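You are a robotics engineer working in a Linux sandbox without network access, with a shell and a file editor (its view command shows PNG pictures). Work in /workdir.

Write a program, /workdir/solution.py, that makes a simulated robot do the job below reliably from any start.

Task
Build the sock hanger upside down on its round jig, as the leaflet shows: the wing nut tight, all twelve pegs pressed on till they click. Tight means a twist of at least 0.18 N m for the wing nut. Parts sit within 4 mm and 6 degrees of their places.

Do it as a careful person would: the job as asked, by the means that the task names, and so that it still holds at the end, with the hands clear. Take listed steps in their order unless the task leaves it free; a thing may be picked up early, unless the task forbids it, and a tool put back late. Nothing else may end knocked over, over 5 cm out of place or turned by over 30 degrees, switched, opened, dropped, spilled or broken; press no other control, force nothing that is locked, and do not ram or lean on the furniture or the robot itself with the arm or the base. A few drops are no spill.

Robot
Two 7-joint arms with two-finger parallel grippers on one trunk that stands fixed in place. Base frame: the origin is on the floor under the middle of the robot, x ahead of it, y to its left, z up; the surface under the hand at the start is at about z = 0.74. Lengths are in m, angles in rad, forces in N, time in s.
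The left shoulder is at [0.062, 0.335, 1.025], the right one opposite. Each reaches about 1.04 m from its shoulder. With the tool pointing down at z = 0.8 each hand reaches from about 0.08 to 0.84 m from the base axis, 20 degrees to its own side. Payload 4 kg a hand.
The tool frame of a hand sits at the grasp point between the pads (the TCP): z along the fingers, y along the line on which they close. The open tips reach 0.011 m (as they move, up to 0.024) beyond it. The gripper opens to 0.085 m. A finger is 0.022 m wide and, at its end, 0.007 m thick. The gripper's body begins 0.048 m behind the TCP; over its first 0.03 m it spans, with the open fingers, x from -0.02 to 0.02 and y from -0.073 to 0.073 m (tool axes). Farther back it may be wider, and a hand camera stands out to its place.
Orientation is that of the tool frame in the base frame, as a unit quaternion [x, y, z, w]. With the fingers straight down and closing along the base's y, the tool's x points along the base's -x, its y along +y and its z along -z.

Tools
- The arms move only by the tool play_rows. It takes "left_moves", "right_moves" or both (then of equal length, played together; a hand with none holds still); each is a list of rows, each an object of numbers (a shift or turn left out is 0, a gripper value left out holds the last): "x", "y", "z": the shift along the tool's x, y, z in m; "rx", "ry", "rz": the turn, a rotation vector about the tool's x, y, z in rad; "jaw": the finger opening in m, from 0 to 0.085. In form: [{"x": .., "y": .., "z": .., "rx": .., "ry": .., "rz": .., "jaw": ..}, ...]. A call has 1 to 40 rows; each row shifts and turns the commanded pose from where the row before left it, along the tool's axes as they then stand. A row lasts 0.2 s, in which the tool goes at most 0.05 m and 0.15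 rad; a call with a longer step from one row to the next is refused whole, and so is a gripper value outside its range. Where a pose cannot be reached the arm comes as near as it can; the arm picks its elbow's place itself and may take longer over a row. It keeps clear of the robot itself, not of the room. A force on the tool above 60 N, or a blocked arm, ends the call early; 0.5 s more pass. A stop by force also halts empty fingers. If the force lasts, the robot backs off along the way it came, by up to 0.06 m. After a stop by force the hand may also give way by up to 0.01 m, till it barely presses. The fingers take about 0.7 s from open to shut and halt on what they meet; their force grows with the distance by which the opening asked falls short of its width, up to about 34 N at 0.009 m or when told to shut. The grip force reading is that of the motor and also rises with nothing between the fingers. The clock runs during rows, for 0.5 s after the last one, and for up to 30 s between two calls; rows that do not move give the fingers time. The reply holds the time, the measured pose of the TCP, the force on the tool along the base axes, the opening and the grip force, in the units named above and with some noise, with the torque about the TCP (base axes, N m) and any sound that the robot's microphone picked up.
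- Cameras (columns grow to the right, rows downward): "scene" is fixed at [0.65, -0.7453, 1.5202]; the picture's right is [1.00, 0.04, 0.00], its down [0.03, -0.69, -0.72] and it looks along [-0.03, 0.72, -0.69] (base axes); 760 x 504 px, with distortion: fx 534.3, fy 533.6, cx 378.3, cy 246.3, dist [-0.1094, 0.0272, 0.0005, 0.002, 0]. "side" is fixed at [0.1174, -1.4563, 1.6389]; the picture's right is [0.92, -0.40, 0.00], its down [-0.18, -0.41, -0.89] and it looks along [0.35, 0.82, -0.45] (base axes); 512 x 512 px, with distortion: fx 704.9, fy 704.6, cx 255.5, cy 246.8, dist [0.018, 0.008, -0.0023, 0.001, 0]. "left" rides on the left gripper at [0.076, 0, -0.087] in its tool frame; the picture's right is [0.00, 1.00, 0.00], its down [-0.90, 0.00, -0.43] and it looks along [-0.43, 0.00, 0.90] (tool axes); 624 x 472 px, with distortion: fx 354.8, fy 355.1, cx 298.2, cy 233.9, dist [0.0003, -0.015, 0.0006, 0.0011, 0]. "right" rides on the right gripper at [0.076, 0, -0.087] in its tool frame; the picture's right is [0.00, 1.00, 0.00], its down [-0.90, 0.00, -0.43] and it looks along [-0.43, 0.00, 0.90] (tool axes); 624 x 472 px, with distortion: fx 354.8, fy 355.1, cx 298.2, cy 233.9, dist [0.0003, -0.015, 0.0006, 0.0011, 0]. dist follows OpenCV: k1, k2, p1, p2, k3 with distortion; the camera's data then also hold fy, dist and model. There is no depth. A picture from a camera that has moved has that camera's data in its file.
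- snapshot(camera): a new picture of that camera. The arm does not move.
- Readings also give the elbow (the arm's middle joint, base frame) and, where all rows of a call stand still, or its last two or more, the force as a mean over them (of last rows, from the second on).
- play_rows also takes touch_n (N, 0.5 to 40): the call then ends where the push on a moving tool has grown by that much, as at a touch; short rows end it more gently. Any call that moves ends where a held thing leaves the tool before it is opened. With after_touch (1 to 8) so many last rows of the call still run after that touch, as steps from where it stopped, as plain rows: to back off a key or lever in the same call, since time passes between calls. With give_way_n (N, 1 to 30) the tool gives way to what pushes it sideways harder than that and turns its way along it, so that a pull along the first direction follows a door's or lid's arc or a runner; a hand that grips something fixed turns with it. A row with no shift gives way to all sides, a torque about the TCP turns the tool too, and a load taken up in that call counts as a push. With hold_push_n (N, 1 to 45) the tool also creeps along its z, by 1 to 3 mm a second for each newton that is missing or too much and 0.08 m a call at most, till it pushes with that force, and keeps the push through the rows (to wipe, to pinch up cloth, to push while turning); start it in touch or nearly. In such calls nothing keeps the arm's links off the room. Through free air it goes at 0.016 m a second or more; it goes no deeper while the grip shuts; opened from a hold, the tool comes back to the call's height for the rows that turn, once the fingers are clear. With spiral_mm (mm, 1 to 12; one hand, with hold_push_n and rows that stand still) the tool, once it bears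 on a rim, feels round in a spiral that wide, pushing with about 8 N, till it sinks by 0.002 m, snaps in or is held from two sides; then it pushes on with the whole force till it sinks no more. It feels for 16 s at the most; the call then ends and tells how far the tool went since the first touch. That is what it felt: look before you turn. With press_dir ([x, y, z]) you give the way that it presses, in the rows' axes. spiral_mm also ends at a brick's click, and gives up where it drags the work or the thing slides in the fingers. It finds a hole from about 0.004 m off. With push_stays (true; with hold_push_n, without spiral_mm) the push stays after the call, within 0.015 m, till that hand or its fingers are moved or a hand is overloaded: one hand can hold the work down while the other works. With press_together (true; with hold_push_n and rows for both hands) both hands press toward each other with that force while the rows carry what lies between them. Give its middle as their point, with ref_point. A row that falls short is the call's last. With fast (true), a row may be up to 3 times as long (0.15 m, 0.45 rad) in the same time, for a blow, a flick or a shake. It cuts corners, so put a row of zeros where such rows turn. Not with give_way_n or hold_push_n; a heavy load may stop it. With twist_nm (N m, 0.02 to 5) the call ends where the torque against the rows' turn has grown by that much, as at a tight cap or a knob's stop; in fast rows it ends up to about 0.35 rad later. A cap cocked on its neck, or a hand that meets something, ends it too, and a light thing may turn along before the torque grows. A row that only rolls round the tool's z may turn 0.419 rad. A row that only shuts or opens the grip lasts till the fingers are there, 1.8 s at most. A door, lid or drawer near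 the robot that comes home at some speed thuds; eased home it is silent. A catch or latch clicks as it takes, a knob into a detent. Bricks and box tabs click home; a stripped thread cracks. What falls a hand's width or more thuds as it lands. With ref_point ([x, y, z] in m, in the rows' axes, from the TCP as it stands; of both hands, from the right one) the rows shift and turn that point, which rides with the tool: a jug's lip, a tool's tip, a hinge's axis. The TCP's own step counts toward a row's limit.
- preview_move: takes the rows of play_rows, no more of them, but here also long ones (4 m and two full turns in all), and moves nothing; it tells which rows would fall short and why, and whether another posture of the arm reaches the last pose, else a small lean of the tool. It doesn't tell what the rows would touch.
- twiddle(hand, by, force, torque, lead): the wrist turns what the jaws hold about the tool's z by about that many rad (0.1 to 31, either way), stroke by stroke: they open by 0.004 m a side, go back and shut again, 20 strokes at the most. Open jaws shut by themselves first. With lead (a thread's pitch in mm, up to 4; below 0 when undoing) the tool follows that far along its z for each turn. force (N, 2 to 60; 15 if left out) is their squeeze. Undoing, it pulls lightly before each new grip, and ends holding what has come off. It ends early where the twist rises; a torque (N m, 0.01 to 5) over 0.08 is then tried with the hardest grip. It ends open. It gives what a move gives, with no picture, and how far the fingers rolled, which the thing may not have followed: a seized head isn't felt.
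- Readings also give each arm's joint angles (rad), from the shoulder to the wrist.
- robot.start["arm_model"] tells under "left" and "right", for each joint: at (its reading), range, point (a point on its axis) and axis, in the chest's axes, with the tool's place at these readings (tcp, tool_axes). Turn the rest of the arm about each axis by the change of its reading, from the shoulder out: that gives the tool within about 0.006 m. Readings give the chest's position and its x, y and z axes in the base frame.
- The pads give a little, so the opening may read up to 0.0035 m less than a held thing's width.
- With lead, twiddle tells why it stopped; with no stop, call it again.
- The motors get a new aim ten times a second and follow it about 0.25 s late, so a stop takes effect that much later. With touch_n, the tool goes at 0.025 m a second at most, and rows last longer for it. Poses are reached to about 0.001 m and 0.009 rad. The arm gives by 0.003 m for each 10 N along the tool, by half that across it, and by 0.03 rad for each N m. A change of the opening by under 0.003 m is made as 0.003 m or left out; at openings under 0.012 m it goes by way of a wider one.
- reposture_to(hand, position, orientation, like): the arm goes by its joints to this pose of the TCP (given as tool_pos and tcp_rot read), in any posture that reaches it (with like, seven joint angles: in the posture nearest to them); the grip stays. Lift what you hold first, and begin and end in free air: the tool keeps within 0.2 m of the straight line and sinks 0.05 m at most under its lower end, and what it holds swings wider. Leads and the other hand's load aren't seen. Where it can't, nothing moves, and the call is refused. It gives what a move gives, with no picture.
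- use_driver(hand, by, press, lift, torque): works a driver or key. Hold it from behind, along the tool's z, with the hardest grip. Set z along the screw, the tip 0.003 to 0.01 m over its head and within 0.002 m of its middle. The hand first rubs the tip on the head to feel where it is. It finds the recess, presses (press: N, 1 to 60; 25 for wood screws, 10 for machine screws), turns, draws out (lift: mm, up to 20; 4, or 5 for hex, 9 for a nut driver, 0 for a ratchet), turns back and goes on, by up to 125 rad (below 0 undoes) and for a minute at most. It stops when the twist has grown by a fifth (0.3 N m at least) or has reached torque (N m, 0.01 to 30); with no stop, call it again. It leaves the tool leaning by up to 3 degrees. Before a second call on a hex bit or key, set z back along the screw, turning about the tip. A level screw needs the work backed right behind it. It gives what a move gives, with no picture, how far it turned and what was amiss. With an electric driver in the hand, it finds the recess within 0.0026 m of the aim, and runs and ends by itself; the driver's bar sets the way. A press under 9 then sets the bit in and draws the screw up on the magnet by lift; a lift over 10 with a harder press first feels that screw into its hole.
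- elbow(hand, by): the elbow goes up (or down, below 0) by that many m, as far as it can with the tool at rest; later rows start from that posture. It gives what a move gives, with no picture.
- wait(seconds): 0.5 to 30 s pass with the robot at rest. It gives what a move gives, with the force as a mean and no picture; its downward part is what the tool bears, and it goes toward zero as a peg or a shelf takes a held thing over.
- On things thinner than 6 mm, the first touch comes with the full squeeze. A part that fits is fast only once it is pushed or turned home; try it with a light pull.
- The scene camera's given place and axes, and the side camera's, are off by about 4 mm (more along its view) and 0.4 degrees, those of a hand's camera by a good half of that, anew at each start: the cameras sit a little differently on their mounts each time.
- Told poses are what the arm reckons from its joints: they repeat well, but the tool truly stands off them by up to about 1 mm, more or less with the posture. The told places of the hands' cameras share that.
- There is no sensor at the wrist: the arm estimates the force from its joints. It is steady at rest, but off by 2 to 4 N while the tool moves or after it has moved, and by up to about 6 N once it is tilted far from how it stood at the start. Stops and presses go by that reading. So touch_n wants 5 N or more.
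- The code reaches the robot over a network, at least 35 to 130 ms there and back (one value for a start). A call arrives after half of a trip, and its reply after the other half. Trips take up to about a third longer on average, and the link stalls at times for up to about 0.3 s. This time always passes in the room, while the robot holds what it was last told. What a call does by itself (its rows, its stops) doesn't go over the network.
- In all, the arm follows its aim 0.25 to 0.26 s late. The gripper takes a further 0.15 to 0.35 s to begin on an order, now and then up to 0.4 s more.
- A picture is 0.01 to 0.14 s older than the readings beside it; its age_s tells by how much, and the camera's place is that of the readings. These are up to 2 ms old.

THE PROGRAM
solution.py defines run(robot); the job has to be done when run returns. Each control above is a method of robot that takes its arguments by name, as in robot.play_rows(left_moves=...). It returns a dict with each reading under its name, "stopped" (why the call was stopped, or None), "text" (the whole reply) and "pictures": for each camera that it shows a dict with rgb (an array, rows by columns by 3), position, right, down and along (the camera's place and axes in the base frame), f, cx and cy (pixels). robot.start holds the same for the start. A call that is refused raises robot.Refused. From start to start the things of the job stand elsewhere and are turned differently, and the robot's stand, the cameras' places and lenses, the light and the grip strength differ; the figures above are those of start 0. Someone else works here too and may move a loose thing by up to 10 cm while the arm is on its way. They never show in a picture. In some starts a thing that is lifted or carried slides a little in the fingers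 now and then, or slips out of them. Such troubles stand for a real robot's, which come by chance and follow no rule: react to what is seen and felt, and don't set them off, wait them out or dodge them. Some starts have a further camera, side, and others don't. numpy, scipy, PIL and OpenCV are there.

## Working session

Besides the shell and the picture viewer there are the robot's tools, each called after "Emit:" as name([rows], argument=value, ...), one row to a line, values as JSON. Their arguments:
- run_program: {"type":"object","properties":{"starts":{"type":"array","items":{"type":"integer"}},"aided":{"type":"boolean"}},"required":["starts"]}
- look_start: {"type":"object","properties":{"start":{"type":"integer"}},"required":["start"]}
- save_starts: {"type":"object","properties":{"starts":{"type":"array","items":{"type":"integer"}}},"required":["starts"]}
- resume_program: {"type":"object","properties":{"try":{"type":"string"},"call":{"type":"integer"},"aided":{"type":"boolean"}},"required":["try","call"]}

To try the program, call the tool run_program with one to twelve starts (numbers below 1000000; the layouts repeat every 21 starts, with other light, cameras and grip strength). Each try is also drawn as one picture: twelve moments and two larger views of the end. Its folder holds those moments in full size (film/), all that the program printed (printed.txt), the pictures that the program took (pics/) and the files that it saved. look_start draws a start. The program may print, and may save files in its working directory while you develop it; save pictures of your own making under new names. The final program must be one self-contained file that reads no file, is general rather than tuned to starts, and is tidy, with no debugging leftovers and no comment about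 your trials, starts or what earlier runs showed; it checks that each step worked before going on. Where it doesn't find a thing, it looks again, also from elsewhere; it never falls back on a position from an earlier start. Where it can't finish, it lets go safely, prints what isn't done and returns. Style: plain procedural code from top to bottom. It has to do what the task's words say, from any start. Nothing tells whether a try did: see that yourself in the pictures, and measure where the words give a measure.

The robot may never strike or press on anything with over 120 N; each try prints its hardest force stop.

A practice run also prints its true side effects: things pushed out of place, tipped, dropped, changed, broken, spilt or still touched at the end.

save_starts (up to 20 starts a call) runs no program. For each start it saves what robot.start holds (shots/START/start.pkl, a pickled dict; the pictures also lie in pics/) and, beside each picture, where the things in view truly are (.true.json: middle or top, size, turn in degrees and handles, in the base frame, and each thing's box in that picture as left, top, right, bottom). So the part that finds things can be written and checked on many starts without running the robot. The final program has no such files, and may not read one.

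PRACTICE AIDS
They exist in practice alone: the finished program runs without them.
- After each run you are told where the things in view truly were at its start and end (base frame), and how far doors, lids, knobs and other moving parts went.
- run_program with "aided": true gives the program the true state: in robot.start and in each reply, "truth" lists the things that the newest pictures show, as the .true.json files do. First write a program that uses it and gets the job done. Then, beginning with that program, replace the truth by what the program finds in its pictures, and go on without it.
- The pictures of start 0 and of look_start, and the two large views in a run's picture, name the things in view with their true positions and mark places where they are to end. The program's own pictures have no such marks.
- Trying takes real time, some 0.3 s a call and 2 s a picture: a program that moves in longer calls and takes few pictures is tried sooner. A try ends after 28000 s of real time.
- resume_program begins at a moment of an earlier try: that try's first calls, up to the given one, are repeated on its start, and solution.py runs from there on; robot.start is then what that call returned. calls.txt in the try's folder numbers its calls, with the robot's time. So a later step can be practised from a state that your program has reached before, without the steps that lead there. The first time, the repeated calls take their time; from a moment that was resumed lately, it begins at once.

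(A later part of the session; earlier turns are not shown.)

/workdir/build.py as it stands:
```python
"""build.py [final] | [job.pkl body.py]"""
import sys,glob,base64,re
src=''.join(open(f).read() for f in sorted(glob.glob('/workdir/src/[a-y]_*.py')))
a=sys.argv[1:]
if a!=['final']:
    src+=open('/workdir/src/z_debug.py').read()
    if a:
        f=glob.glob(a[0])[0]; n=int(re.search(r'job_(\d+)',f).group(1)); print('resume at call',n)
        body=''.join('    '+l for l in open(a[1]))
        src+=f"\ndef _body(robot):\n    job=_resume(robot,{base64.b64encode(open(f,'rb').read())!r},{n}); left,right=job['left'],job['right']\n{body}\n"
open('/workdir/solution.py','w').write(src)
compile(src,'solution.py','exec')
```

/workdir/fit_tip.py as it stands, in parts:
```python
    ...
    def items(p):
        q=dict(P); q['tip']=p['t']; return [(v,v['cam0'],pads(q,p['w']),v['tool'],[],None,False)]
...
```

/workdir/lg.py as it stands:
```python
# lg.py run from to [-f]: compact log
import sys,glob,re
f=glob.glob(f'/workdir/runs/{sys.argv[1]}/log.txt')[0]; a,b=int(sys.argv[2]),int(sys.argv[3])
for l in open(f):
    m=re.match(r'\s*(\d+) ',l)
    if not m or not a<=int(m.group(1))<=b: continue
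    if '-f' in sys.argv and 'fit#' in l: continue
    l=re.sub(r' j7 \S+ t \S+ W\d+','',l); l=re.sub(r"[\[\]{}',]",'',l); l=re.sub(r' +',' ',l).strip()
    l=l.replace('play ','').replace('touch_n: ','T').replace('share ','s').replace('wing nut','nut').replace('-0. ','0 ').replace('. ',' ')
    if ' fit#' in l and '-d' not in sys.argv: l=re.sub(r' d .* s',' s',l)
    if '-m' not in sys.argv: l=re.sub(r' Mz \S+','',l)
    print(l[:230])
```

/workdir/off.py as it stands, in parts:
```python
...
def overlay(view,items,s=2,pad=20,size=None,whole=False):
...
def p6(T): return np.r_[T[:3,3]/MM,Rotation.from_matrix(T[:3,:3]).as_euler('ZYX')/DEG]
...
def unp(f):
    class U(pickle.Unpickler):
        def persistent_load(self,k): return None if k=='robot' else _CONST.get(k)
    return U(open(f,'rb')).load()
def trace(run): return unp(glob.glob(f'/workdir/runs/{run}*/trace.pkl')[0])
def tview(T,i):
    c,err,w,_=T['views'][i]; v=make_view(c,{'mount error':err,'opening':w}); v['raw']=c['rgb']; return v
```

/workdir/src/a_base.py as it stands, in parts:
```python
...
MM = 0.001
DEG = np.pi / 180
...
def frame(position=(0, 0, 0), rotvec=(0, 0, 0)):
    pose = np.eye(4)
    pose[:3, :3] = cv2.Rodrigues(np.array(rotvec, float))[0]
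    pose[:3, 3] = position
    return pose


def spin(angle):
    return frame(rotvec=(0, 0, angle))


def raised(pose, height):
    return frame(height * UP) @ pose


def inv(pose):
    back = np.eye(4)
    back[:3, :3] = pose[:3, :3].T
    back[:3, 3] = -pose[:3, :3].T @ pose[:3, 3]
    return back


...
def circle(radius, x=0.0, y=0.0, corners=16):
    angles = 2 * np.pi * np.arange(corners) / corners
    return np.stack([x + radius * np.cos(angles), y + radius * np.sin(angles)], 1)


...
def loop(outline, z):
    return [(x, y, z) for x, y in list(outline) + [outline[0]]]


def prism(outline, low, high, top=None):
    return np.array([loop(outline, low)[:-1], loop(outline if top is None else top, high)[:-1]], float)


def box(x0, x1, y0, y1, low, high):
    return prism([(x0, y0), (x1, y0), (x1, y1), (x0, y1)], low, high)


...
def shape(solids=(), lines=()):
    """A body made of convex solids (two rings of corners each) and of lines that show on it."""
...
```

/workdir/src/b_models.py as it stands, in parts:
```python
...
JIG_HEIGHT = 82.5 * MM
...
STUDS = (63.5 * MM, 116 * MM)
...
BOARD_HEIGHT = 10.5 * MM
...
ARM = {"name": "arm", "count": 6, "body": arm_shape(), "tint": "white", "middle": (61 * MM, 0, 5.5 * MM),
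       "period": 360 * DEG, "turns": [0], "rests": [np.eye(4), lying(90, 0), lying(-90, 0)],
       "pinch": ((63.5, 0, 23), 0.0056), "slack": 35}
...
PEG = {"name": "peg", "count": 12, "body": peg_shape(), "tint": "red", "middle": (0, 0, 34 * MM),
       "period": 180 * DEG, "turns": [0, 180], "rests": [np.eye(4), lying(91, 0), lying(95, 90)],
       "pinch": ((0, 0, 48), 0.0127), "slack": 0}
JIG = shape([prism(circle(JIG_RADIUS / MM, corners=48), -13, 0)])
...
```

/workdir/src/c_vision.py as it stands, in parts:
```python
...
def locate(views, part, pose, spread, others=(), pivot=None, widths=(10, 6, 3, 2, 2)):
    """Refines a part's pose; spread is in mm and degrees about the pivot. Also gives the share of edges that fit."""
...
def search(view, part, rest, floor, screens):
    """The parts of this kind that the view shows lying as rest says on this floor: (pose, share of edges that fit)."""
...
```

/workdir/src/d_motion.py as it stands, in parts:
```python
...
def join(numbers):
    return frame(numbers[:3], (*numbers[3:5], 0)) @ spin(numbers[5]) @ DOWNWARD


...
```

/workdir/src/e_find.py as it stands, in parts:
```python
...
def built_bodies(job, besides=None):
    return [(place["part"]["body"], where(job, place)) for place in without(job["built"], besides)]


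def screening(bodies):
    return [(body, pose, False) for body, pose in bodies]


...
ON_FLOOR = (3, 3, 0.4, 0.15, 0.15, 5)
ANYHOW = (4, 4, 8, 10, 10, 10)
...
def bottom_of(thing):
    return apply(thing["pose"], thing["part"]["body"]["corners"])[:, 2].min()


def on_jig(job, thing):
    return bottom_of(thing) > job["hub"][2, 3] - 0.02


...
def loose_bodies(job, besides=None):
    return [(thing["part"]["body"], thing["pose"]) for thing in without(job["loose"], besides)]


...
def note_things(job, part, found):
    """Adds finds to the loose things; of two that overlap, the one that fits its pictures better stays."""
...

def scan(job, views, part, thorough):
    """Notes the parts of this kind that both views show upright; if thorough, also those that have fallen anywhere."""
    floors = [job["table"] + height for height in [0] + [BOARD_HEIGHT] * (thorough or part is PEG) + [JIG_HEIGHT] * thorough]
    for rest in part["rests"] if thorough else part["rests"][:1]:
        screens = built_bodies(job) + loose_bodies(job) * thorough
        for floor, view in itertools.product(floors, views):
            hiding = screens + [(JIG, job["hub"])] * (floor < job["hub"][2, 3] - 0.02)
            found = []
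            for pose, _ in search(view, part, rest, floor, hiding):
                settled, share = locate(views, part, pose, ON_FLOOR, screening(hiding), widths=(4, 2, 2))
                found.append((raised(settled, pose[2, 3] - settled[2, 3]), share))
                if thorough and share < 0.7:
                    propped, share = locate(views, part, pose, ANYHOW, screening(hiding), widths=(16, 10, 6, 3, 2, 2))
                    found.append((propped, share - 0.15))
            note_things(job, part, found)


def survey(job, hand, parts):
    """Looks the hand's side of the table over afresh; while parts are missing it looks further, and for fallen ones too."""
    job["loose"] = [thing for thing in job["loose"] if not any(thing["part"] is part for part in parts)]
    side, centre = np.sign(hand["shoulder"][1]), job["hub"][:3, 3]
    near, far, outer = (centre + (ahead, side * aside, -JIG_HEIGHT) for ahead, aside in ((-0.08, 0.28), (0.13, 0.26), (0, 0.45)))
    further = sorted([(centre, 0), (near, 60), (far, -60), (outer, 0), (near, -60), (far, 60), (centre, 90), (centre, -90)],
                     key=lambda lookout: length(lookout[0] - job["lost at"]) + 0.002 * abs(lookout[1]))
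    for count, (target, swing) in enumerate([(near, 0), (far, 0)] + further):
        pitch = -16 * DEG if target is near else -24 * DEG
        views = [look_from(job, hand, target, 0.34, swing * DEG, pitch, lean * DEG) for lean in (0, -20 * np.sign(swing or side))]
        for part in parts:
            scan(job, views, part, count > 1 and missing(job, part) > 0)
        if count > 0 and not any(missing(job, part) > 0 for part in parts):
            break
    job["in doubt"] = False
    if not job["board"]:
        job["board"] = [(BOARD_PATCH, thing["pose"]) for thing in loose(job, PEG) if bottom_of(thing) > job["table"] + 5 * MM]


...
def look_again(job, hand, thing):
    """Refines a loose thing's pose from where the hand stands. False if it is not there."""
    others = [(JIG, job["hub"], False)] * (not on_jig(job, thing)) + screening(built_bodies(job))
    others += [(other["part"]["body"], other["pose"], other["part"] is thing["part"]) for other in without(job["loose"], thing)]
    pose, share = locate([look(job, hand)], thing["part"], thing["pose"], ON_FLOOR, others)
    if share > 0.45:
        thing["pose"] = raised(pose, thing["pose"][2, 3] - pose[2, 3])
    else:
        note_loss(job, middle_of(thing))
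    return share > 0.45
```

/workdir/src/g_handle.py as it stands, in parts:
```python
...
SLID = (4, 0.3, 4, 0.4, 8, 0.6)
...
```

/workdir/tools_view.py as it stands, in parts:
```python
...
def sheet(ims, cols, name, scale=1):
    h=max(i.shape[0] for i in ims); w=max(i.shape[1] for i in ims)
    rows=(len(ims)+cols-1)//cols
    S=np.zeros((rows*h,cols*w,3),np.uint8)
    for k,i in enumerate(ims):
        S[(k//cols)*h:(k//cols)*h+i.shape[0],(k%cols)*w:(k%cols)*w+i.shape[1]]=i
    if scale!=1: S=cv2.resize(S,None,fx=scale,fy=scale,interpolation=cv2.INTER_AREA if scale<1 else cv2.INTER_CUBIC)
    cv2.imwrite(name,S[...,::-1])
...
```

```bash
cd /workdir && python - <<'EOF'
p='src/e_find.py'; s=open(p).read()
a=s.index('def scan('); b=s.index('def survey(')
s=s[:a]+'''def scan(job, views, part, thorough):
    """Notes the parts of this kind that the views show upright; if thorough, also those that have fallen anywhere."""
    heights = (0, BOARD_HEIGHT, JIG_HEIGHT) if thorough else (0, BOARD_HEIGHT) if part is PEG else (0,)
    for rest in part["rests"] if thorough else part["rests"][:1]:
        known = built_bodies(job) + (loose_bodies(job) if thorough else [])
        for height, view in itertools.product(heights, views):
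            screens = known + ([(JIG, job["hub"])] if height < JIG_HEIGHT else [])
            found = []
            for pose, _ in search(view, part, rest, job["table"] + height, screens):
                settled, share = locate(views, part, pose, ON_FLOOR, screening(screens), widths=(4, 2, 2))
                found.append((raised(settled, job["table"] + height - bottom_of({"part": part, "pose": settled})), share))
                if thorough and share < 0.7:
                    propped, share = locate(views, part, pose, ANYHOW, screening(screens), widths=(16, 10, 6, 3, 2, 2))
                    found.append((propped, share - 0.15))
            note_things(job, part, found)


'''+s[b:]
s=s.replace('''others = [(JIG, job["hub"], False)] * (not on_jig(job, thing)) + screening(built_bodies(job))''','''others = screening(built_bodies(job) + ([] if on_jig(job, thing) else [(JIG, job["hub"])]))''')
open(p,'w').write(s)
EOF
python build.py
```

```text
(no output)
```

Emit:
run_program(starts=[19])

```text
start 19: the program ran to its end; ended at 1220 s after 668 calls; force stops 0; side effects: none; picture: runs/022_start19/film.png
truly, at the start (base frame, m): hanger arm middle [0.528, 0.202, 0.75], turned 102.0 degrees; hanger arm middle [0.585, 0.319, 0.75], turned 92.0 degrees; hanger arm middle [0.64, 0.288, 0.75], turned 89.0 degrees; hanger arm middle [0.689, 0.24, 0.75], turned 90.0 degrees; hanger arm middle [0.832, 0.277, 0.75], turned 109.0 degrees; hanger arm middle [0.728, 0.305, 0.75], turned 82.0 degrees; hub cover middle [0.838, -0.097, 0.744], turned -70.0 degrees; hanger peg middle [0.555, -0.218, 0.784], turned -90.0 degrees; hanger peg middle [0.555, -0.266, 0.784], turned -90.0 degrees; hanger peg middle [0.555, -0.314, 0.784], turned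 -90.0 degrees; hanger peg middle [0.555, -0.362, 0.784], turned -90.0 degrees; hanger peg middle [0.61, -0.218, 0.784], turned -90.0 degrees; hanger peg middle [0.61, -0.266, 0.784], turned -90.0 degrees; hanger peg middle [0.61, -0.314, 0.784], turned -90.0 degrees; hanger peg middle [0.61, -0.362, 0.784], turned -90.0 degrees; hanger peg middle [0.665, -0.218, 0.784], turned -90.0 degrees
truly, at the end (base frame, m): hanger arm middle [0.613, -0.036, 0.833], turned -152.0 degrees; hanger arm middle [0.682, -0.079, 0.833], turned -92.0 degrees; hanger arm middle [0.754, -0.042, 0.833], turned -32.0 degrees; hanger arm middle [0.688, 0.084, 0.833], turned 88.0 degrees; hanger arm middle [0.616, 0.047, 0.833], turned 148.0 degrees; hanger arm middle [0.758, 0.039, 0.833], turned 27.0 degrees; hub cover middle [0.685, 0.002, 0.838], turned -18.0 degrees; hanger peg middle [0.756, -0.043, 0.868], turned 148.0 degrees; hanger peg middle [0.611, -0.037, 0.868], turned -152.0 degrees; hanger peg middle [0.799, -0.07, 0.868], turned -33.0 degrees; hanger peg middle [0.565, -0.062, 0.868], turned 28.0 degrees; hanger peg middle [0.688, 0.086, 0.868], turned -92.0 degrees; hanger peg middle [0.682, -0.081, 0.868], turned 88.0 degrees; hanger peg middle [0.806, 0.064, 0.868], turned -152.0 degrees; hanger peg middle [0.681, -0.133, 0.868], turned 88.0 degrees; hanger peg middle [0.76, 0.04, 0.868], turned 27.0 degrees
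loss 81; loss 203; loss 217;
```

View /workdir/runs/022_start19/film.png

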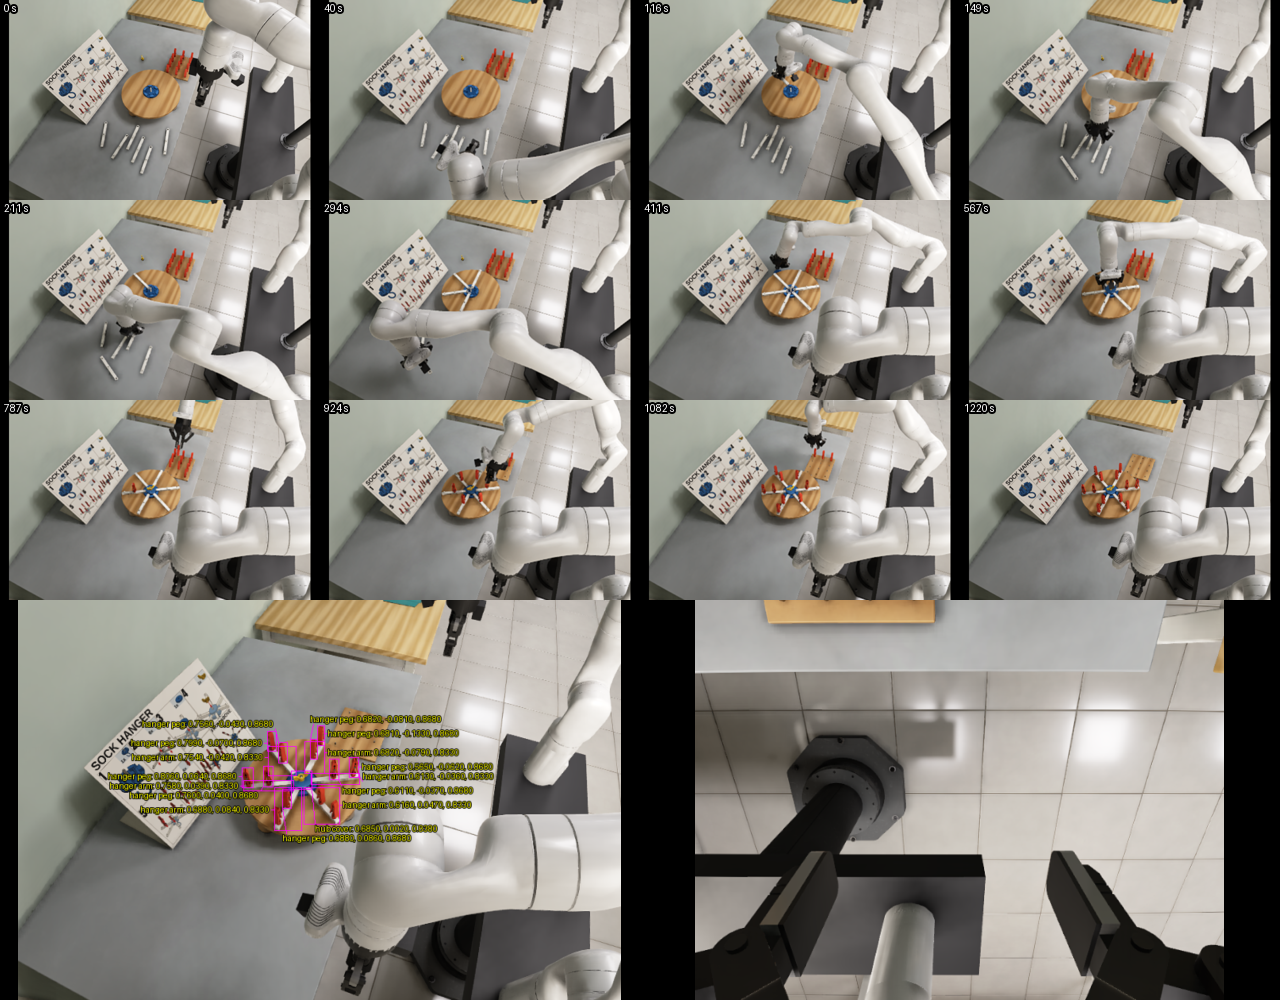

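```bash
cd /workdir && grep -E "loose|scan|> (note_loss|straighten|fill|give_back|drag|put_down)|in place|pressed|lined" runs/022_start19/log.txt | sed -E "s/[][(),']//g; s/ +/ /g" | awk '/lined|pressed|in place/{printf "%s; ", $0; next}{print ""; print}' | cut -c1-1500 | sed 's/heard: //g; s/in place True/ok/g; s/lined True/L/g'
```

```text
 16 scan v5 arm False missing 2 W31

 20 scan v7 arm False missing 1 W41

 24 scan v9 arm True missing 0 W95

 24 loose a 730 304 740 82 0.89 a 691 240 740 90 0.74 a 642 287 740 89 0.84 a 586 319 740 92 0.84 a 834 276 740 109 0.81 a 530 200 742 102 0.57

 24 > fill
 35 L 0.3 15.7 0.4;  45 L 0.4 14.7 0.3;  53 L 0.2 15.2 0.3; 
 55 > give_back left

 55 > put_down left arm
 74 L 0.6 14.7 0.3;  79 ok; 
 81 > note_loss

 85 scan v32 arm False missing 1 W204

 89 scan v34 arm False missing 0 W214

 89 loose a 730 304 740 82 0.92 a 586 319 740 92 0.91 a 690 240 740 90 0.78 a 732 417 740 -30 0.93 a 834 276 740 109 0.81
 102 L 0.1 15.2 0.4;  107 ok;  118 L 0.4 15.9 0.3;  123 ok;  138 L 0.5 15.6 0.2;  143 ok;  156 L 0.5 14.8 0.2;  161 ok; 
 168 > put_down left arm
 183 L 0.4 14.9 0.5;  188 ok; 
 193 scan v66 peg False missing 0 W356

 193 scan v66 cover False missing 1 W356

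 193 scan v66 wing nut False missing 1 W357

 197 scan v68 peg False missing 0 W369

 197 scan v68 cover False missing 0 W369

 197 scan v68 wing nut False missing 0 W370

 197 loose p 665 -218 751 89 0.94 p 555 -218 751 -91 0.94 p 610 -266 751 90 0.91 p 555 -314 751 90 0.89 p 556 -362 751 92 0.86 p 665 -313 751 90 0.96 p 555 -266 751 -90 0.95 p 666 -362 751 90 0.94 p 611 -362 751 91 0.94 p 665 -266 751 89 0.88 p 611 -219 751 -87 0.91 p 611 -314 751 -90 0.89 c 837 -98 740 -2 0.96 w 856 -273 740 126 0.88

 197 > fill

 197 > drag right cover

 203 > note_loss

 207 scan v71 cover False missing 1 W389

 211 scan v73 cover False missing 0 W393

 211 loose p 665 -218 751 89 0.94 p 555 -218 751 -91 0.94 p 610 -266 751 90 0.91 p 555 -314 751 90 0.89 p 556 -362 751 92 0.86 p 665 -313 751 90 0.96 p 555 -266 751 -90 0.95 p 666 -362 751 90 0.94 p 611 -362 751 91 0.94 p 665 -266 751 89 0.88 p 611 -219 751 -87 0.91 p 611 -314 751 -90 0.89 w 856 -273 740 126 0.88 c 833 -153 740 -2 0.98

 211 > drag right cover

 217 > note_loss

 221 scan v76 cover False missing 1 W410

 225 scan v78 cover False missing 0 W414

 225 loose p 665 -218 751 89 0.94 p 555 -218 751 -91 0.94 p 610 -266 751 90 0.91 p 555 -314 751 90 0.89 p 556 -362 751 92 0.86 p 665 -313 751 90 0.96 p 555 -266 751 -90 0.95 p 666 -362 751 90 0.94 p 611 -362 751 91 0.94 p 665 -266 751 89 0.88 p 611 -219 751 -87 0.91 p 611 -314 751 -90 0.89 w 856 -273 740 126 0.88 c 817 -207 740 3 0.9
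 240 L 0.2 28. 0.7;  245 ok; 
 245 > fill

 252 > put_down right wing nut
 269 L 0.5 11.3 0.2; 
 356 > straighten_arms right

 380 > fill
 391 L 0.2 12.6 0.1;  396 pressed 1.9 0.5 0.6 0.3 snap;  399 ok;  410 L 0.3 13.1 0.2;  415 pressed 2. 0.8 0.8 0.6 snap;  418 ok;  433 L 0.4 13.1 0.3;  437 pressed 1.3 0.8 0.6 0.7 snap;  440 ok;  453 L 0.1 13.1 0.4;  459 pressed 2.1 0.1 0.3 0.2 snap;  462 ok;  473 L 0.2 12.8 0.3;  478 pressed 1.7 0.7 0.6 0.5 snap;  481 ok;  492 L 0.1 12.2 0.4;  496 pressed 0.6 1.2 0.5 1.2 snap;  499 ok; 
 499 > fill
 519 lined False 0.4 12.8 0.3; 
 519 > give_back right

 519 > put_down right peg
 534 L 0.1 12.7 0.9;  538 pressed 0.8 3.8 0.7 3.4 snap;  541 ok;  554 L 0.4 13.1 0.3;  559 pressed 2.3 0.5 0.7 0.4 snap;  562 ok;  577 L 0.6 13.1 0.5;  581 pressed 0.9 1.1 0.7 0.6 snap;  584 ok;  595 L 0.3 13.1 0.2;  600 pressed 1.7 0.3 0.6 0.2 snap;  603 ok;  623 lined False 1. 13.1 0.4; 
 623 > give_back right

 623 > put_down right peg
 640 L 0.4 13.7 0.3;  645 pressed 2.5 0. 0.4 -0.1 snap;  648 ok;  661 L 0.1 13.1 0.4;  664 pressed 0.5 1. 0.4 0.9 snap;  667 ok; 
```

```bash
cd /workdir && python lg.py 022_start19 31 44 -d | cut -c1-150; echo; python lg.py 022_start19 79 81 -d | cut -c1-150; echo; python lg.py 022_start19 349 380 -m| cut -c1-150; echo;  python lg.py 022_start19 507 519 -d | cut -c1-150; python lg.py 022_start19 611 623 -f | cut -c1-150
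```

```text
31 l 9 533.1 185.9 896.2 101.4 13.1 1.4 F 1.1 -1.2 -1.3 w 13.1
31 > line_up left arm
32 l 36 743.2 -32.2 893 -29.8 15.2 0 F 0.2 -2.0 -0.3 w 12.9
33 fit#1 v12 arm held 705.5 -10.7 865.5 -30.1 -0.5 -0.2 d -0.4 -0.3 0.2 0.3 -0.3 0.3 s0.58
33 hub v12 685.4 -0.2 30 s 8
34 l 5 742.1 -32.4 864.9 -29.9 14.3 0.1 F 0.5 -0.3 -1.4 w 12.9
35 fit#2 v13 arm held 704 -10.4 838.3 -29.9 0.2 -0.3 d -0.3 0.1 0.2 -0.3 -0.3 0.1 s0.69
35 hub v13 685.8 -0.2 30 s 8
35 lined True 0.3 15.7 0.4
36 l 3 741.4 -32.2 854 -29.8 14.9 0.5 F -3.7 1.5 5.2 w 13.1 T14
37 fit#3 v14 arm held 703.4 -10.5 827 -29.5 -0.7 0.1 d 0.1 0.1 0.2 -0.2 -0.3 -0.1 s0.46
37 fit#4 v14 arm held 704.9 -11.4 824.4 -29.5 -0.8 0 d -0.9 0.1 3.1 -0.2 -0.3 -0.1 s0.50
37 fit#5 v14 arm held 703.6 -10.7 827 -29.6 -3.9 0 d -0.4 0 -2.3 -0.2 -3.4 0 s0.52
37 fit#6 v14 arm held 702.8 -9.8 819.6 -30.5 -14.9 0.3 d 2.7 -0.4 -4.4 0.7 -2.5 -0.1 s0.50
37 fit#7 v14 arm held 699.4 -8.1 823.5 -29.8 -6.8 0.1 d 5.1 -0.1 -2.6 0 5.6 0 s0.49
37 fit#8 v14 arm held 707.6 -12.8 828.8 -29.6 1.3 0 d -4.8 0.1 1.3 -0.1 -10.3 0 s0.27
37 fit#9 v14 arm held 707.9 -13 828.3 -29.6 0.9 0.1 d -5 0.1 1.5 -0.1 -10.7 -0.1 s0.23
37 hub v14 686.6 -0.8 30.1 s 9
37 > line_up left arm
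38 l 5 742.8 -33.4 887.2 -30.4 14.1 0.5 F 0.1 -0.9 -1.6 w 13.1
39 fit#10 v15 arm held 705.1 -11.1 860.6 -30.6 -0.4 0 d -0.1 -0.3 0.2 0.3 -0.3 0.2 s0.60
39 hub v15 686.5 -0.8 29.8 s 8
40 l 5 742.8 -34 863.8 -30 13.5 0.5 F 1.3 0.0 0.4 w 13.1
41 fit#11 v16 arm held 704.7 -12.1 837.8 -29.8 0.2 -0.1 d 0 0.2 0.2 -0.3 -0.2 -0.1 s0.72
41 hub v16 686.6 -1 29.9 s 8
42 l 4 742.9 -34.1 864 -30 13.5 0.5 F 1.4 0.0 0.4 w 13.1
43 fit#12 v17 arm held 704.9 -12.1 838 -29.8 0 0 d 0.1 0 0.2 0 -0.1 0 s0.72
43 hub v17 686.6 -1 29.9 s 8
44 l 4 742.6 -33.5 863.5 -30.5 13.6 0.5 F 1.2 -0.8 -0.6 w 12.9

79 hub v30 686.1 -1.7 29.9 s 9
79 fit#43 v30 arm 704.2 -12.1 822.6 -29.9 -0.4 0.1 d -0.1 0.1 -0.3 0.2 -0.4 -0.1 s0.52
79 in place True
79 > fetch left
79 > pick_up left arm
80 l 39 726.2 276.6 816.5 82.2 15 0 F 0.6 -1.5 -0.8 w 22.1
81 fit#44 v31 arm 720.4 244.2 740.4 82.4 0 0 d -1.4 0.4 -0.1 -0.1 0 0 s0.44
81 > note_loss
81 > survey left

349 r 3 686.2 -1.6 868.6 -61.3 -0.2 -0.1 F 0.8 -0.1 -0.4 Mz 0.03 w 55.9
350 r 1 685.5 -1.7 868.6 -61.3 -0.1 -0.2 F -2.0 -1.2 0.9 Mz 0.08 w 17.9
351 r 9 685.4 -0.8 868.3 -141.4 0.1 -0.4 F 1.7 1.4 1.7 Mz 0.02 w 16.8 twist_nm: 0.35 stopped in row 4 (right hand): the torque grew by the amount aske
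352 r 5 684.9 -0.5 868.4 -146.6 0 -0.3 F 0.0 1.1 0.2 Mz 0.32 w 16.8
353 r 5 684.8 -0.6 868.3 -152.2 0.2 -0.3 F 1.1 0.9 -0.1 Mz 0.36 w 16.8
354 r 5 684.9 -0.5 868.3 -158 0.4 -0.3 F 0.0 0.8 0.1 Mz 0.42 w 16.8
355 r 1 684.9 -0.5 868.4 -158.4 0.4 -0.3 F -0.2 0.4 0.4 Mz 0.07 w 55.9
356 fit#135 v106 nut 685.4 -0.9 842.5 -132 0.1 0.1 s0.81
356 fit#136 v106 nut 685.6 -0.7 842.8 -173.7 0 0 s0.34
356 fit#137 v106 nut 685.4 -0.9 842.5 -131.9 0.1 0.1 s0.81
356 hub v106 684.6 -1.1 27 0 0.2 0.2 0.2 1.2 1.8 s 89796946
356 > straighten_arms right
357 r 14 624 37.3 951.4 147.4 -22.1 -0.2 F 0.3 0.5 -0.5 Mz -0.1 w 84.9
358 hub v107 684.8 -0.9 26.9 0.1 0.2 0.3 0.4 1.3 2.3 s 99119993
359 r 24 682 -71.2 951.3 -92.2 -21.9 -0.1 F 2.1 0.1 1.9 Mz 0.02 w 84.9
360 hub v108 684.2 -0.6 26.8 0.3 0.3 0.4 0.6 1.4 2.4 s 99989894
361 r 15 576.8 -53.6 876.1 -153.7 -4.9 0 F -0.6 -0.2 1.6 Mz 0.02 w 44.9
362 r 3 576.5 -54.2 850.9 -153.7 -4.8 0.1 F 1.1 -0.1 2.0 Mz -0.01 w 44.9 T14
363 r 1 577.2 -55.5 851.2 -153.3 -4.8 0 F 2.0 -3.0 2.8 Mz 0.23 w 13.1
364 r 1 576.6 -54.4 851.1 -153.9 -5.3 -0.1 F 1.5 -0.7 1.8 Mz 0.09 w 45.3
365 r 13 584.3 66.6 875.5 146.4 -4.9 0.2 F 2.5 0.5 -0.1 Mz -0.09 w 45.3
366 r 3 584.5 65.3 851.1 146.4 -4.9 0.2 F 0.1 0.8 1.6 Mz -0.05 w 45.3 T14
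367 r 1 583.5 63.7 851 147 -4.9 0.2 F -1.7 -1.4 1.9 Mz 0.19 w 13.6
368 r 1 584.4 64.3 851.3 146.5 -5 -0.3 F 2.6 1.1 -0.2 Mz 0.02 w 45.3
369 r 7 624.7 38.1 951.3 147.7 -21.9 0.4 F -2.0 1.7 0.9 Mz -0.04 w 85.1
370 hub v109 685 -0.7 26.7 0.3 0.3 0.4 0.6 0.9 1.5 s 99119993
371 r 24 681.7 -71.1 950.7 -92.4 -22 -0.3 F 2.6 -2.8 0.7 Mz 0.14 w 85.1
372 hub v110 684.4 -0.4 26.7 0.3 0.3 0.4 0.6 0.8 1.5 s 99989894
373 r 23 584.2 65.7 875.8 146.2 -5.2 -0.3 F 0.2 0.7 1.2 Mz -0.01 w 45.3
374 r 3 585.3 66 850.6 146.3 -4.9 0.1 F 1.7 2.6 -0.3 Mz 0.02 w 45.3 T14
375 r 1 584.3 65 850.5 146.5 -4.9 0.3 F 0.3 0.0 0.8 Mz 0.28 w 13.1
376 r 1 585.2 66.2 850.7 146.4 -5.3 0 F 1.0 0.6 -0.5 Mz 0.04 w 45.3
377 r 7 624.6 37.5 951.1 147.5 -21.7 -0.1 F -0.6 0.3 2.0 Mz -0.02 w 85.1
378 hub v111 684.9 -0.6 26.7 0.2 0.3 0.4 0.5 0.8 0.8 s 99119993
379 r 24 682.1 -71.5 950.9 -92.2 -21.9 -0.1 F 2.8 -0.9 2.7 Mz 0.18 w 85.1
380 hub v112 684.4 -0.2 26.7 0.3 0.2 0.4 0.5 0.8 0.9 s 99988894
380 > fill
380 > fetch right
380 > pick_up right peg

507 r 26 798.1 60.4 977.3 -153.2 -32 -0.3 F -1.1 0.6 -1.0 w 12.0
508 fit#172 v141 peg held 805.1 64.1 909.1 -153.2 -0.1 -0.3 d -0.5 -0.1 -0.2 0.1 -0.1 0 s0.56
508 hub v141 684.1 1.2 26.8 0.4 0.5 0.2 0.9 0.9 0.5 s 50080005
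509 r 8 798.5 59.3 915.3 -152.5 -32 0.3 F 0.5 -2.3 0.4 w 12.0
510 fit#173 v142 peg held 805.7 62.4 847.2 -152.7 -0.2 0.3 d 0.1 0 -0.1 0 0 0 s0.67
510 hub v142 683.8 0.8 26.8 0.4 0.5 0.4 0.9 0.9 0.5 s 00080000
511 r 4 798.5 59.3 915.3 -152.5 -32 0.3 F 0.3 -2.4 0.3 w 12.0
512 fit#174 v143 peg held 805.8 62.2 847.2 -152.8 -0.1 0.3 d 0 0 -0.1 0 0 -0.1 s0.67
512 hub v143 683.9 0.7 26.8 0.4 0.5 0.4 0.9 0.9 0.5 s 00080000
513 r 4 798.3 60 915.7 -153.2 -32 -0.3 F 0.4 -3.0 0.1 w 12.0
514 fit#175 v144 peg held 805.2 63.8 847.1 -153.3 -0.1 -0.2 d 0.1 0 -0.1 0 0 0 s0.33
514 fit#176 v144 peg held 805.3 64 849.6 -153.4 -0.2 -0.3 d 1.6 0 -2.1 0.1 -0.1 0 s0.46
514 fit#177 v144 peg held 805.3 63.9 849.5 -153.3 -0.2 -0.2 d 1.5 0 -2 0.1 -0.1 0 s0.46
514 fit#178 v144 peg held 792.6 57.5 847.8 -153.3 -14.8 -0.2 d -0.3 0 1 0.1 -2.8 0 s0.27
514 fit#179 v144 peg held 801.6 62.2 850.3 -153.2 -8.5 -0.1 d 5.1 -0.3 0 -0.1 3.6 -0.1 s0.38
514 fit#180 v144 peg held 816.3 69.4 848.1 -153.3 12.5 -0.2 d 0 0 0.3 0 0.6 0 s0.06
514 fit#181 v144 peg held 805.3 63.9 849.6 -153.3 -0.1 -0.2 d 1.6 0 -2.1 0 -12.1 0 s0.27
514 hub v144 683.9 0.9 26.9 0.4 0.5 0.4 0.9 0.9 0.5 s 00090000
515 r 4 799.2 60.1 916.1 -152.4 -32.2 -0.2 F 1.5 -0.7 -0.7 w 12.0
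516 fit#182 v145 peg held 806.3 63.7 847.8 -152.4 0.2 -0.1 d 0 -0.1 -0.1 0 0 0 s0.29
516 fit#183 v145 peg held 806.4 63.8 850.2 -152.4 0.1 -0.1 d 1.5 -0.1 -2 0 -0.1 0.1 s0.37
516 fit#184 v145 peg held 807.7 64.2 851.7 -152.4 1.3 0 d 2.5 0 -3.2 -0.1 1.1 -0.1 s0.77
516 fit#185 v145 peg held 793.6 57 848.8 -152.4 -14.8 -0.1 d -0.2 0 0.7 0.1 -3 0 s0.06
516 fit#186 v145 peg held 802.8 62 850.8 -152.4 -8.1 0 d 4.9 -0.3 0.2 -0.1 3.6 -0.1 s0.49
516 fit#187 v145 peg held 817 69.2 849.4 -152.5 12.4 -0.1 d 0.3 0 -0.2 0 0.2 0 s0.06
516 fit#188 v145 peg held 807.9 64.4 849.8 -152.4 1.9 -0.1 d 1.2 0.1 -1.7 0 -10.3 0 s0.81
516 hub v145 683.9 0.8 26.9 0.4 0.5 0.4 0.9 0.9 0.5 s 00080000
517 r 4 798.6 60.3 913.8 -152.8 -30.5 0 F 0.0 -1.6 1.7 w 12.0
518 fit#189 v146 peg held 804.9 63.4 846.9 -152.9 -0.4 0 d -0.4 -0.1 0 0 -0.4 0.1 s0.50
518 fit#190 v146 peg held 804.3 63 848.3 -153 -1.7 -0.1 d 0.8 0 -0.9 0.1 -1.7 0.1 s0.50
518 fit#191 v146 peg held 804.3 63.1 848.3 -152.9 -1.6 0 d 0.7 -0.1 -0.9 0 -1.6 0 s0.66
518 fit#192 v146 peg held 803 62.2 843.2 -153 -7.1 0 d 1.1 0 5.7 0.1 4.9 0 s0.23
518 fit#193 v146 peg held 800.6 61.2 849.2 -152.9 -10 0.1 d 4 -0.2 0.9 0 2 -0.1 s0.57
518 fit#194 v146 peg held 814.8 68.3 847 -152.9 10.5 0 d -0.2 0 1.2 0 -1.5 0 s0.04
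518 fit#195 v146 peg held 804.2 63 848.2 -152.9 -1.7 0 d 0.6 -0.1 -0.8 0 -13.7 0 s0.68
518 hub v146 684.1 0.9 26.9 0.4 0.5 0.4 0.9 0.9 0.5 s 00080000
519 r 4 799.7 60.3 913.3 -152.7 -31 0 F 0.3 -0.5 -0.1 w 12.0
519 lined False 0.4 12.8 0.3
519 > give_back right
519 > put_down right peg
611 r 30 682.2 -138.2 978.3 -91.3 -14.7 0.2 F 1.3 -0.8 0.5 w 12.0
612 hub v167 684 3.2 27 0.2 -0.2 -1.1 0.7 0.8 -0.7 s 89049952
613 r 8 677.7 -137 915.2 -91.9 -15.6 -0.3 F 1.8 -2.3 -0.5 w 12.0
614 hub v168 684 3 27.9 -0.7 -0.2 -1.1 -0.2 -0.2 -0.7 s 89009802
615 r 4 677.9 -138 915.3 -92.5 -15.6 -0.2 F 1.9 0.3 -0.7 w 12.0
616 hub v169 683.8 3.3 27.7 -0.4 -0.2 -1.1 0.1 0 -0.7 s 89009801
617 r 4 678.6 -136.7 915.7 -92.6 -15.9 -0.9 F 0.9 0.4 0.1 w 12.0
618 hub v170 684 3.2 28.1 -0.8 -0.2 -1.1 -0.4 -0.4 -0.7 s 89009602
619 r 4 678.5 -137.4 915.7 -92.4 -15.6 -0.2 F 0.9 -1.0 1.6 w 12.0
620 hub v171 683.9 3.1 28.1 -0.8 -0.2 -1.1 -0.4 -0.4 -0.7 s 89008703
621 r 4 678.3 -136.6 915.5 -92.5 -16.1 -0.4 F 1.2 -1.0 1.2 w 12.0
622 hub v172 684 3.1 28.1 -0.9 -0.2 -1.1 -0.4 -0.4 -0.7 s 99009702
623 r 4 678 -137.9 915.6 -91.9 -15.6 -0.3 F 0.7 -0.5 0.2 w 12.0
623 lined False 1 13.1 0.4
623 > give_back right
623 > put_down right peg
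```

```bash
cd /workdir && python - <<'EOF'
exec(open('/workdir/off.py').read())
T=trace('022_start19'); F=T['fits']
ims=[overlay(tview(T,31),[(ARM,F[44]['out'],F[44]['others'])],size=620)]
P=frame((0.528,0.202,0.7404))@spin(102*DEG)@frame((-0.061,0,0)); job=unp(sorted(glob.glob('runs/022_start19/job_*survey.pkl'))[0]); o=[(JIG,job['hub'],False)]
vs=[tview(T,i) for i in (5,6,7,8,9,10)]
for v in vs:
    p,s=locate([v],ARM,P,ON_FLOOR,o); print(p6(p),s,[ (np.round(p6(q@frame(ARM['middle']))[[0,1,3]]),round(z,2)) for q,z in search(v,ARM,np.eye(4),0.7404,[(JIG,job['hub'])]) if abs((q@frame(ARM['middle']))[0,3]-0.528)<0.02])
for k in (0,2,4):
    p,s=locate(vs[k:k+2],ARM,P,ON_FLOOR,o); print('st',p6(p),s)
p,s=locate(vs[:2],ARM,P,ON_FLOOR,o)
ims+=[overlay(v,[(ARM,p,o)],size=620,pad=40) for v in vs[:2]]
sheet(ims,3,'tmp/a.png')
EOF
```

```text
[541.04 142.29 740.42 101.88   0.01   0.01] 0.7161382303197165 [(array([528., 202., 102.]), np.float64(0.72)), (array([528., 203., -78.]), np.float64(0.57))]
[540.91 139.32 740.37 101.89  -0.     0.01] 0.8789719770750822 [(array([528., 199., 102.]), np.float64(0.86))]
[535.48 138.69 740.48 101.51   0.     0.  ] 0.34941700130994874 []
[533.31 140.78 740.52 101.92   0.    -0.  ] 0.2613368430764679 [(array([522., 193., -78.]), np.float64(0.24)), (array([517., 219., -78.]), np.float64(0.35)), (array([517., 217., -78.]), np.float64(0.46)), (array([525., 181., 102.]), np.float64(0.27))]
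[541.74 141.81 740.37 101.81   0.01   0.  ] 0.6564745414951986 [(array([529., 202., 102.]), np.float64(0.7)), (array([528., 206., -78.]), np.float64(0.58)), (array([543., 135., 102.]), np.float64(0.43))]
[540.25 141.27 740.38 101.91  -0.     0.01] 0.8032598698807558 [(array([528., 201., 102.]), np.float64(0.82)), (array([542., 135., 102.]), np.float64(0.51))]
st [541.11 141.6  740.58 101.84   0.01   0.01] 0.5070192635028419
st [535.98 138.81 740.57 103.25   0.     0.  ] 0.325872346894953
st [540.89 141.49 740.67 101.72   0.01   0.01] 0.51944367062679
```

View /workdir/tmp/a.png

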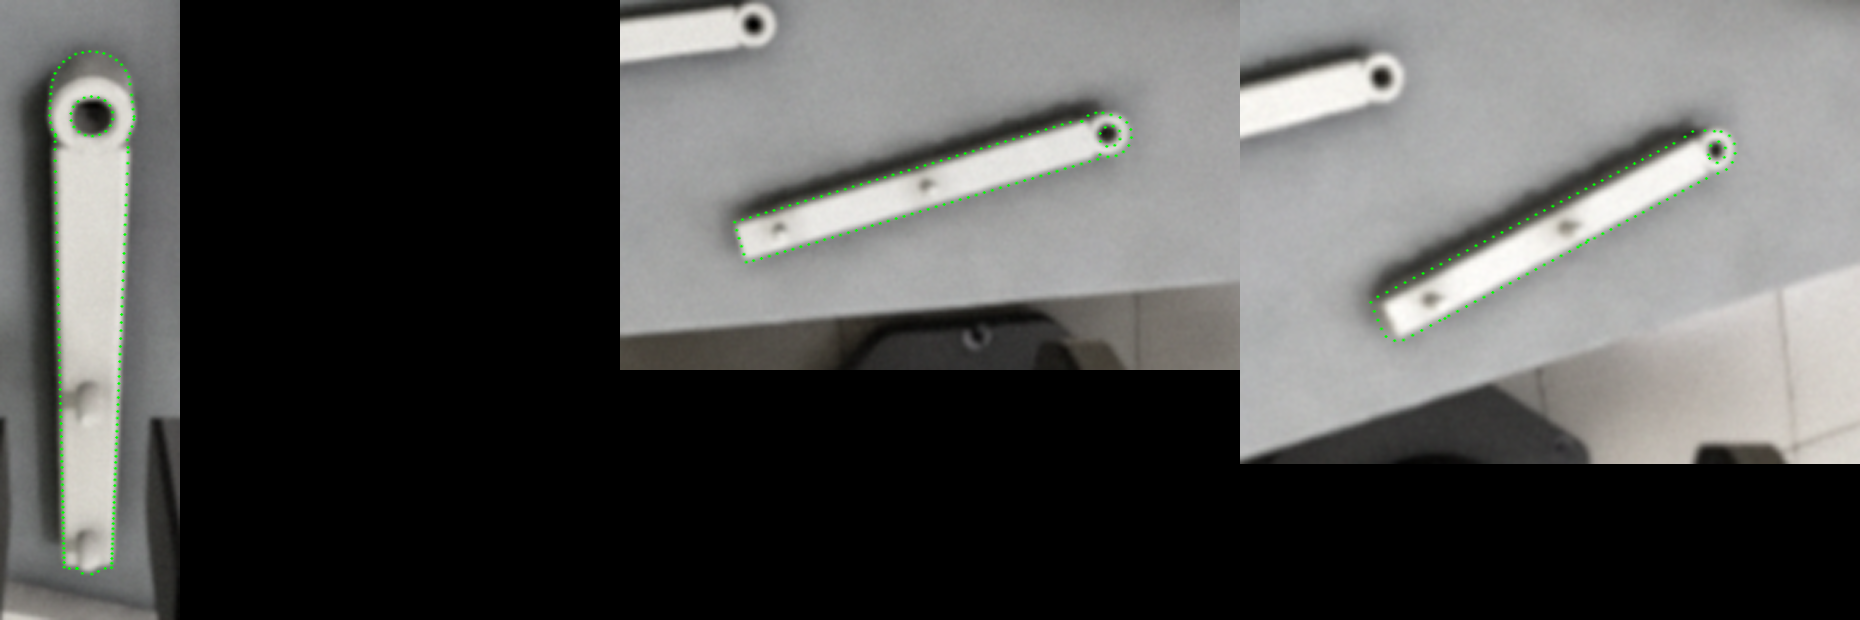

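```bash
cd /workdir && cat > tmp/t13.py <<'EOF'
exec(open('/workdir/off.py').read())
def face(hw,r,z,end,th=0.6):
    solids=[prism(circle(r),z-th,z),box(5.0,end,-hw,hw,z-th,z)]
    return dict(ARM,body=shape(solids,[loop(circle(3.6),10.3)]))
def face2(hw,r,z,end,th=0.6):
    solids=[prism(circle(r),z-th,z),box(5.0,end,-hw,hw,z-th,z)]+[prism(circle(2.8, x / MM, corners=12), z, 19.9) for x in STUDS]
    return dict(ARM,body=shape(solids,[loop(circle(3.6),10.3)]))
V={'sil':ARM,'f6.27':face2(6.27,7.05,10.6,129.7),'f6.0':face2(6.0,6.8,10.6,129.5),'f5.7':face2(5.7,6.5,10.9,129.2),'f6.0ns':face(6.0,6.8,10.6,129.5)}
R={k:{'pick':[],'held':[],'seat':[]} for k in V}
for run in ['020_start%d'%s for s in (2,3,4,5,6,7,10)]+['022_start19']:
    T=trace(run); seen=set(); line=run
    loc={k:[] for k in V}
    for F in T['fits']:
        if F['part'] is not ARM or len(F['views'])>1 or F['spread'] in (SLID,) or F['share']<0.25: continue
        kind='held' if F['pivot'] is not None else 'pick' if F['out'][2,3]<0.76 else 'seat'
        if (F['views'][0],kind) in seen or kind=='seat' and F['spread']==(1.2, 1.2, 0.8, 0.02, 0.02, 0.7): continue
        seen.add((F['views'][0],kind)); v=tview(T,F['views'][0])
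        for k,p in V.items():
            o,s=locate([v],p,F['pose'],F['spread'],[x for x in F['others']],F['pivot'],**F['k']); d=p6(inv(F['out'])@o)
            R[k][kind].append((s,*d[:3])); loc[k].append(s)
    print(run,{k:round(float(np.mean(x)),2) for k,x in loc.items()})
for k in V:
    print(k,' | '.join('%s n%d mean %.2f p10 %.2f min %.2f d%s sd%s'%(kind,len(x),np.mean(x,0)[0],np.percentile(np.array(x)[:,0],10),np.min(x,0)[0],np.mean(x,0)[1:].round(1),np.std(x,0)[1:].round(1)) for kind,x in R[k].items()))
EOF
python tmp/t13.py
```

```text
020_start2 {'sil': 0.78, 'f6.27': 0.83, 'f6.0': 0.79, 'f5.7': 0.72, 'f6.0ns': 0.8}
020_start3 {'sil': 0.79, 'f6.27': 0.83, 'f6.0': 0.81, 'f5.7': 0.73, 'f6.0ns': 0.81}
020_start4 {'sil': 0.78, 'f6.27': 0.84, 'f6.0': 0.8, 'f5.7': 0.74, 'f6.0ns': 0.8}
020_start5 {'sil': 0.85, 'f6.27': 0.87, 'f6.0': 0.83, 'f5.7': 0.72, 'f6.0ns': 0.82}
020_start6 {'sil': 0.87, 'f6.27': 0.9, 'f6.0': 0.86, 'f5.7': 0.75, 'f6.0ns': 0.84}
020_start7 {'sil': 0.79, 'f6.27': 0.83, 'f6.0': 0.81, 'f5.7': 0.71, 'f6.0ns': 0.8}
020_start10 {'sil': 0.82, 'f6.27': 0.83, 'f6.0': 0.81, 'f5.7': 0.79, 'f6.0ns': 0.81}
022_start19 {'sil': 0.7, 'f6.27': 0.74, 'f6.0': 0.73, 'f5.7': 0.71, 'f6.0ns': 0.75}
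sil pick n58 mean 0.74 p10 0.55 min 0.44 d[0. 0. 0.] sd[0. 0. 0.] | held n156 mean 0.82 p10 0.60 min 0.46 d[-0. -0. -0.] sd[0.  0.  0.2] | seat n42 mean 0.73 p10 0.52 min 0.50 d[0. 0. 0.] sd[0. 0. 0.]
f6.27 pick n58 mean 0.88 p10 0.71 min 0.63 d[-0.  0.  0.] sd[0.1 0.1 0.1] | held n156 mean 0.80 p10 0.62 min 0.51 d[0. 0. 0.] sd[0.1 0.  0.1] | seat n42 mean 0.87 p10 0.72 min 0.62 d[-0.1 -0.   0.3] sd[0.1 0.  0.2]
f6.0 pick n58 mean 0.84 p10 0.71 min 0.57 d[-0.1  0.   0.1] sd[0.1 0.1 0.1] | held n156 mean 0.77 p10 0.62 min 0.50 d[-0.1  0.   0.2] sd[0.1 0.1 0.2] | seat n42 mean 0.86 p10 0.72 min 0.63 d[-0.3 -0.   0.7] sd[0.1 0.  0.2]
f5.7 pick n58 mean 0.76 p10 0.68 min 0.55 d[-0.2  0.   0.2] sd[0.1 0.1 0.1] | held n156 mean 0.70 p10 0.58 min 0.43 d[-0.2 -0.   0.2] sd[0.3 0.2 0.2] | seat n42 mean 0.77 p10 0.66 min 0.45 d[-0.5 -0.   1. ] sd[0.2 0.  0.3]
f6.0ns pick n58 mean 0.86 p10 0.71 min 0.53 d[-0.1  0.   0.1] sd[0.1 0.1 0.1] | held n156 mean 0.76 p10 0.61 min 0.42 d[-0.   0.   0.2] sd[0.1 0.1 0.2] | seat n42 mean 0.84 p10 0.72 min 0.61 d[-0.3 -0.   0.8] sd[0.1 0.  0.2]
```

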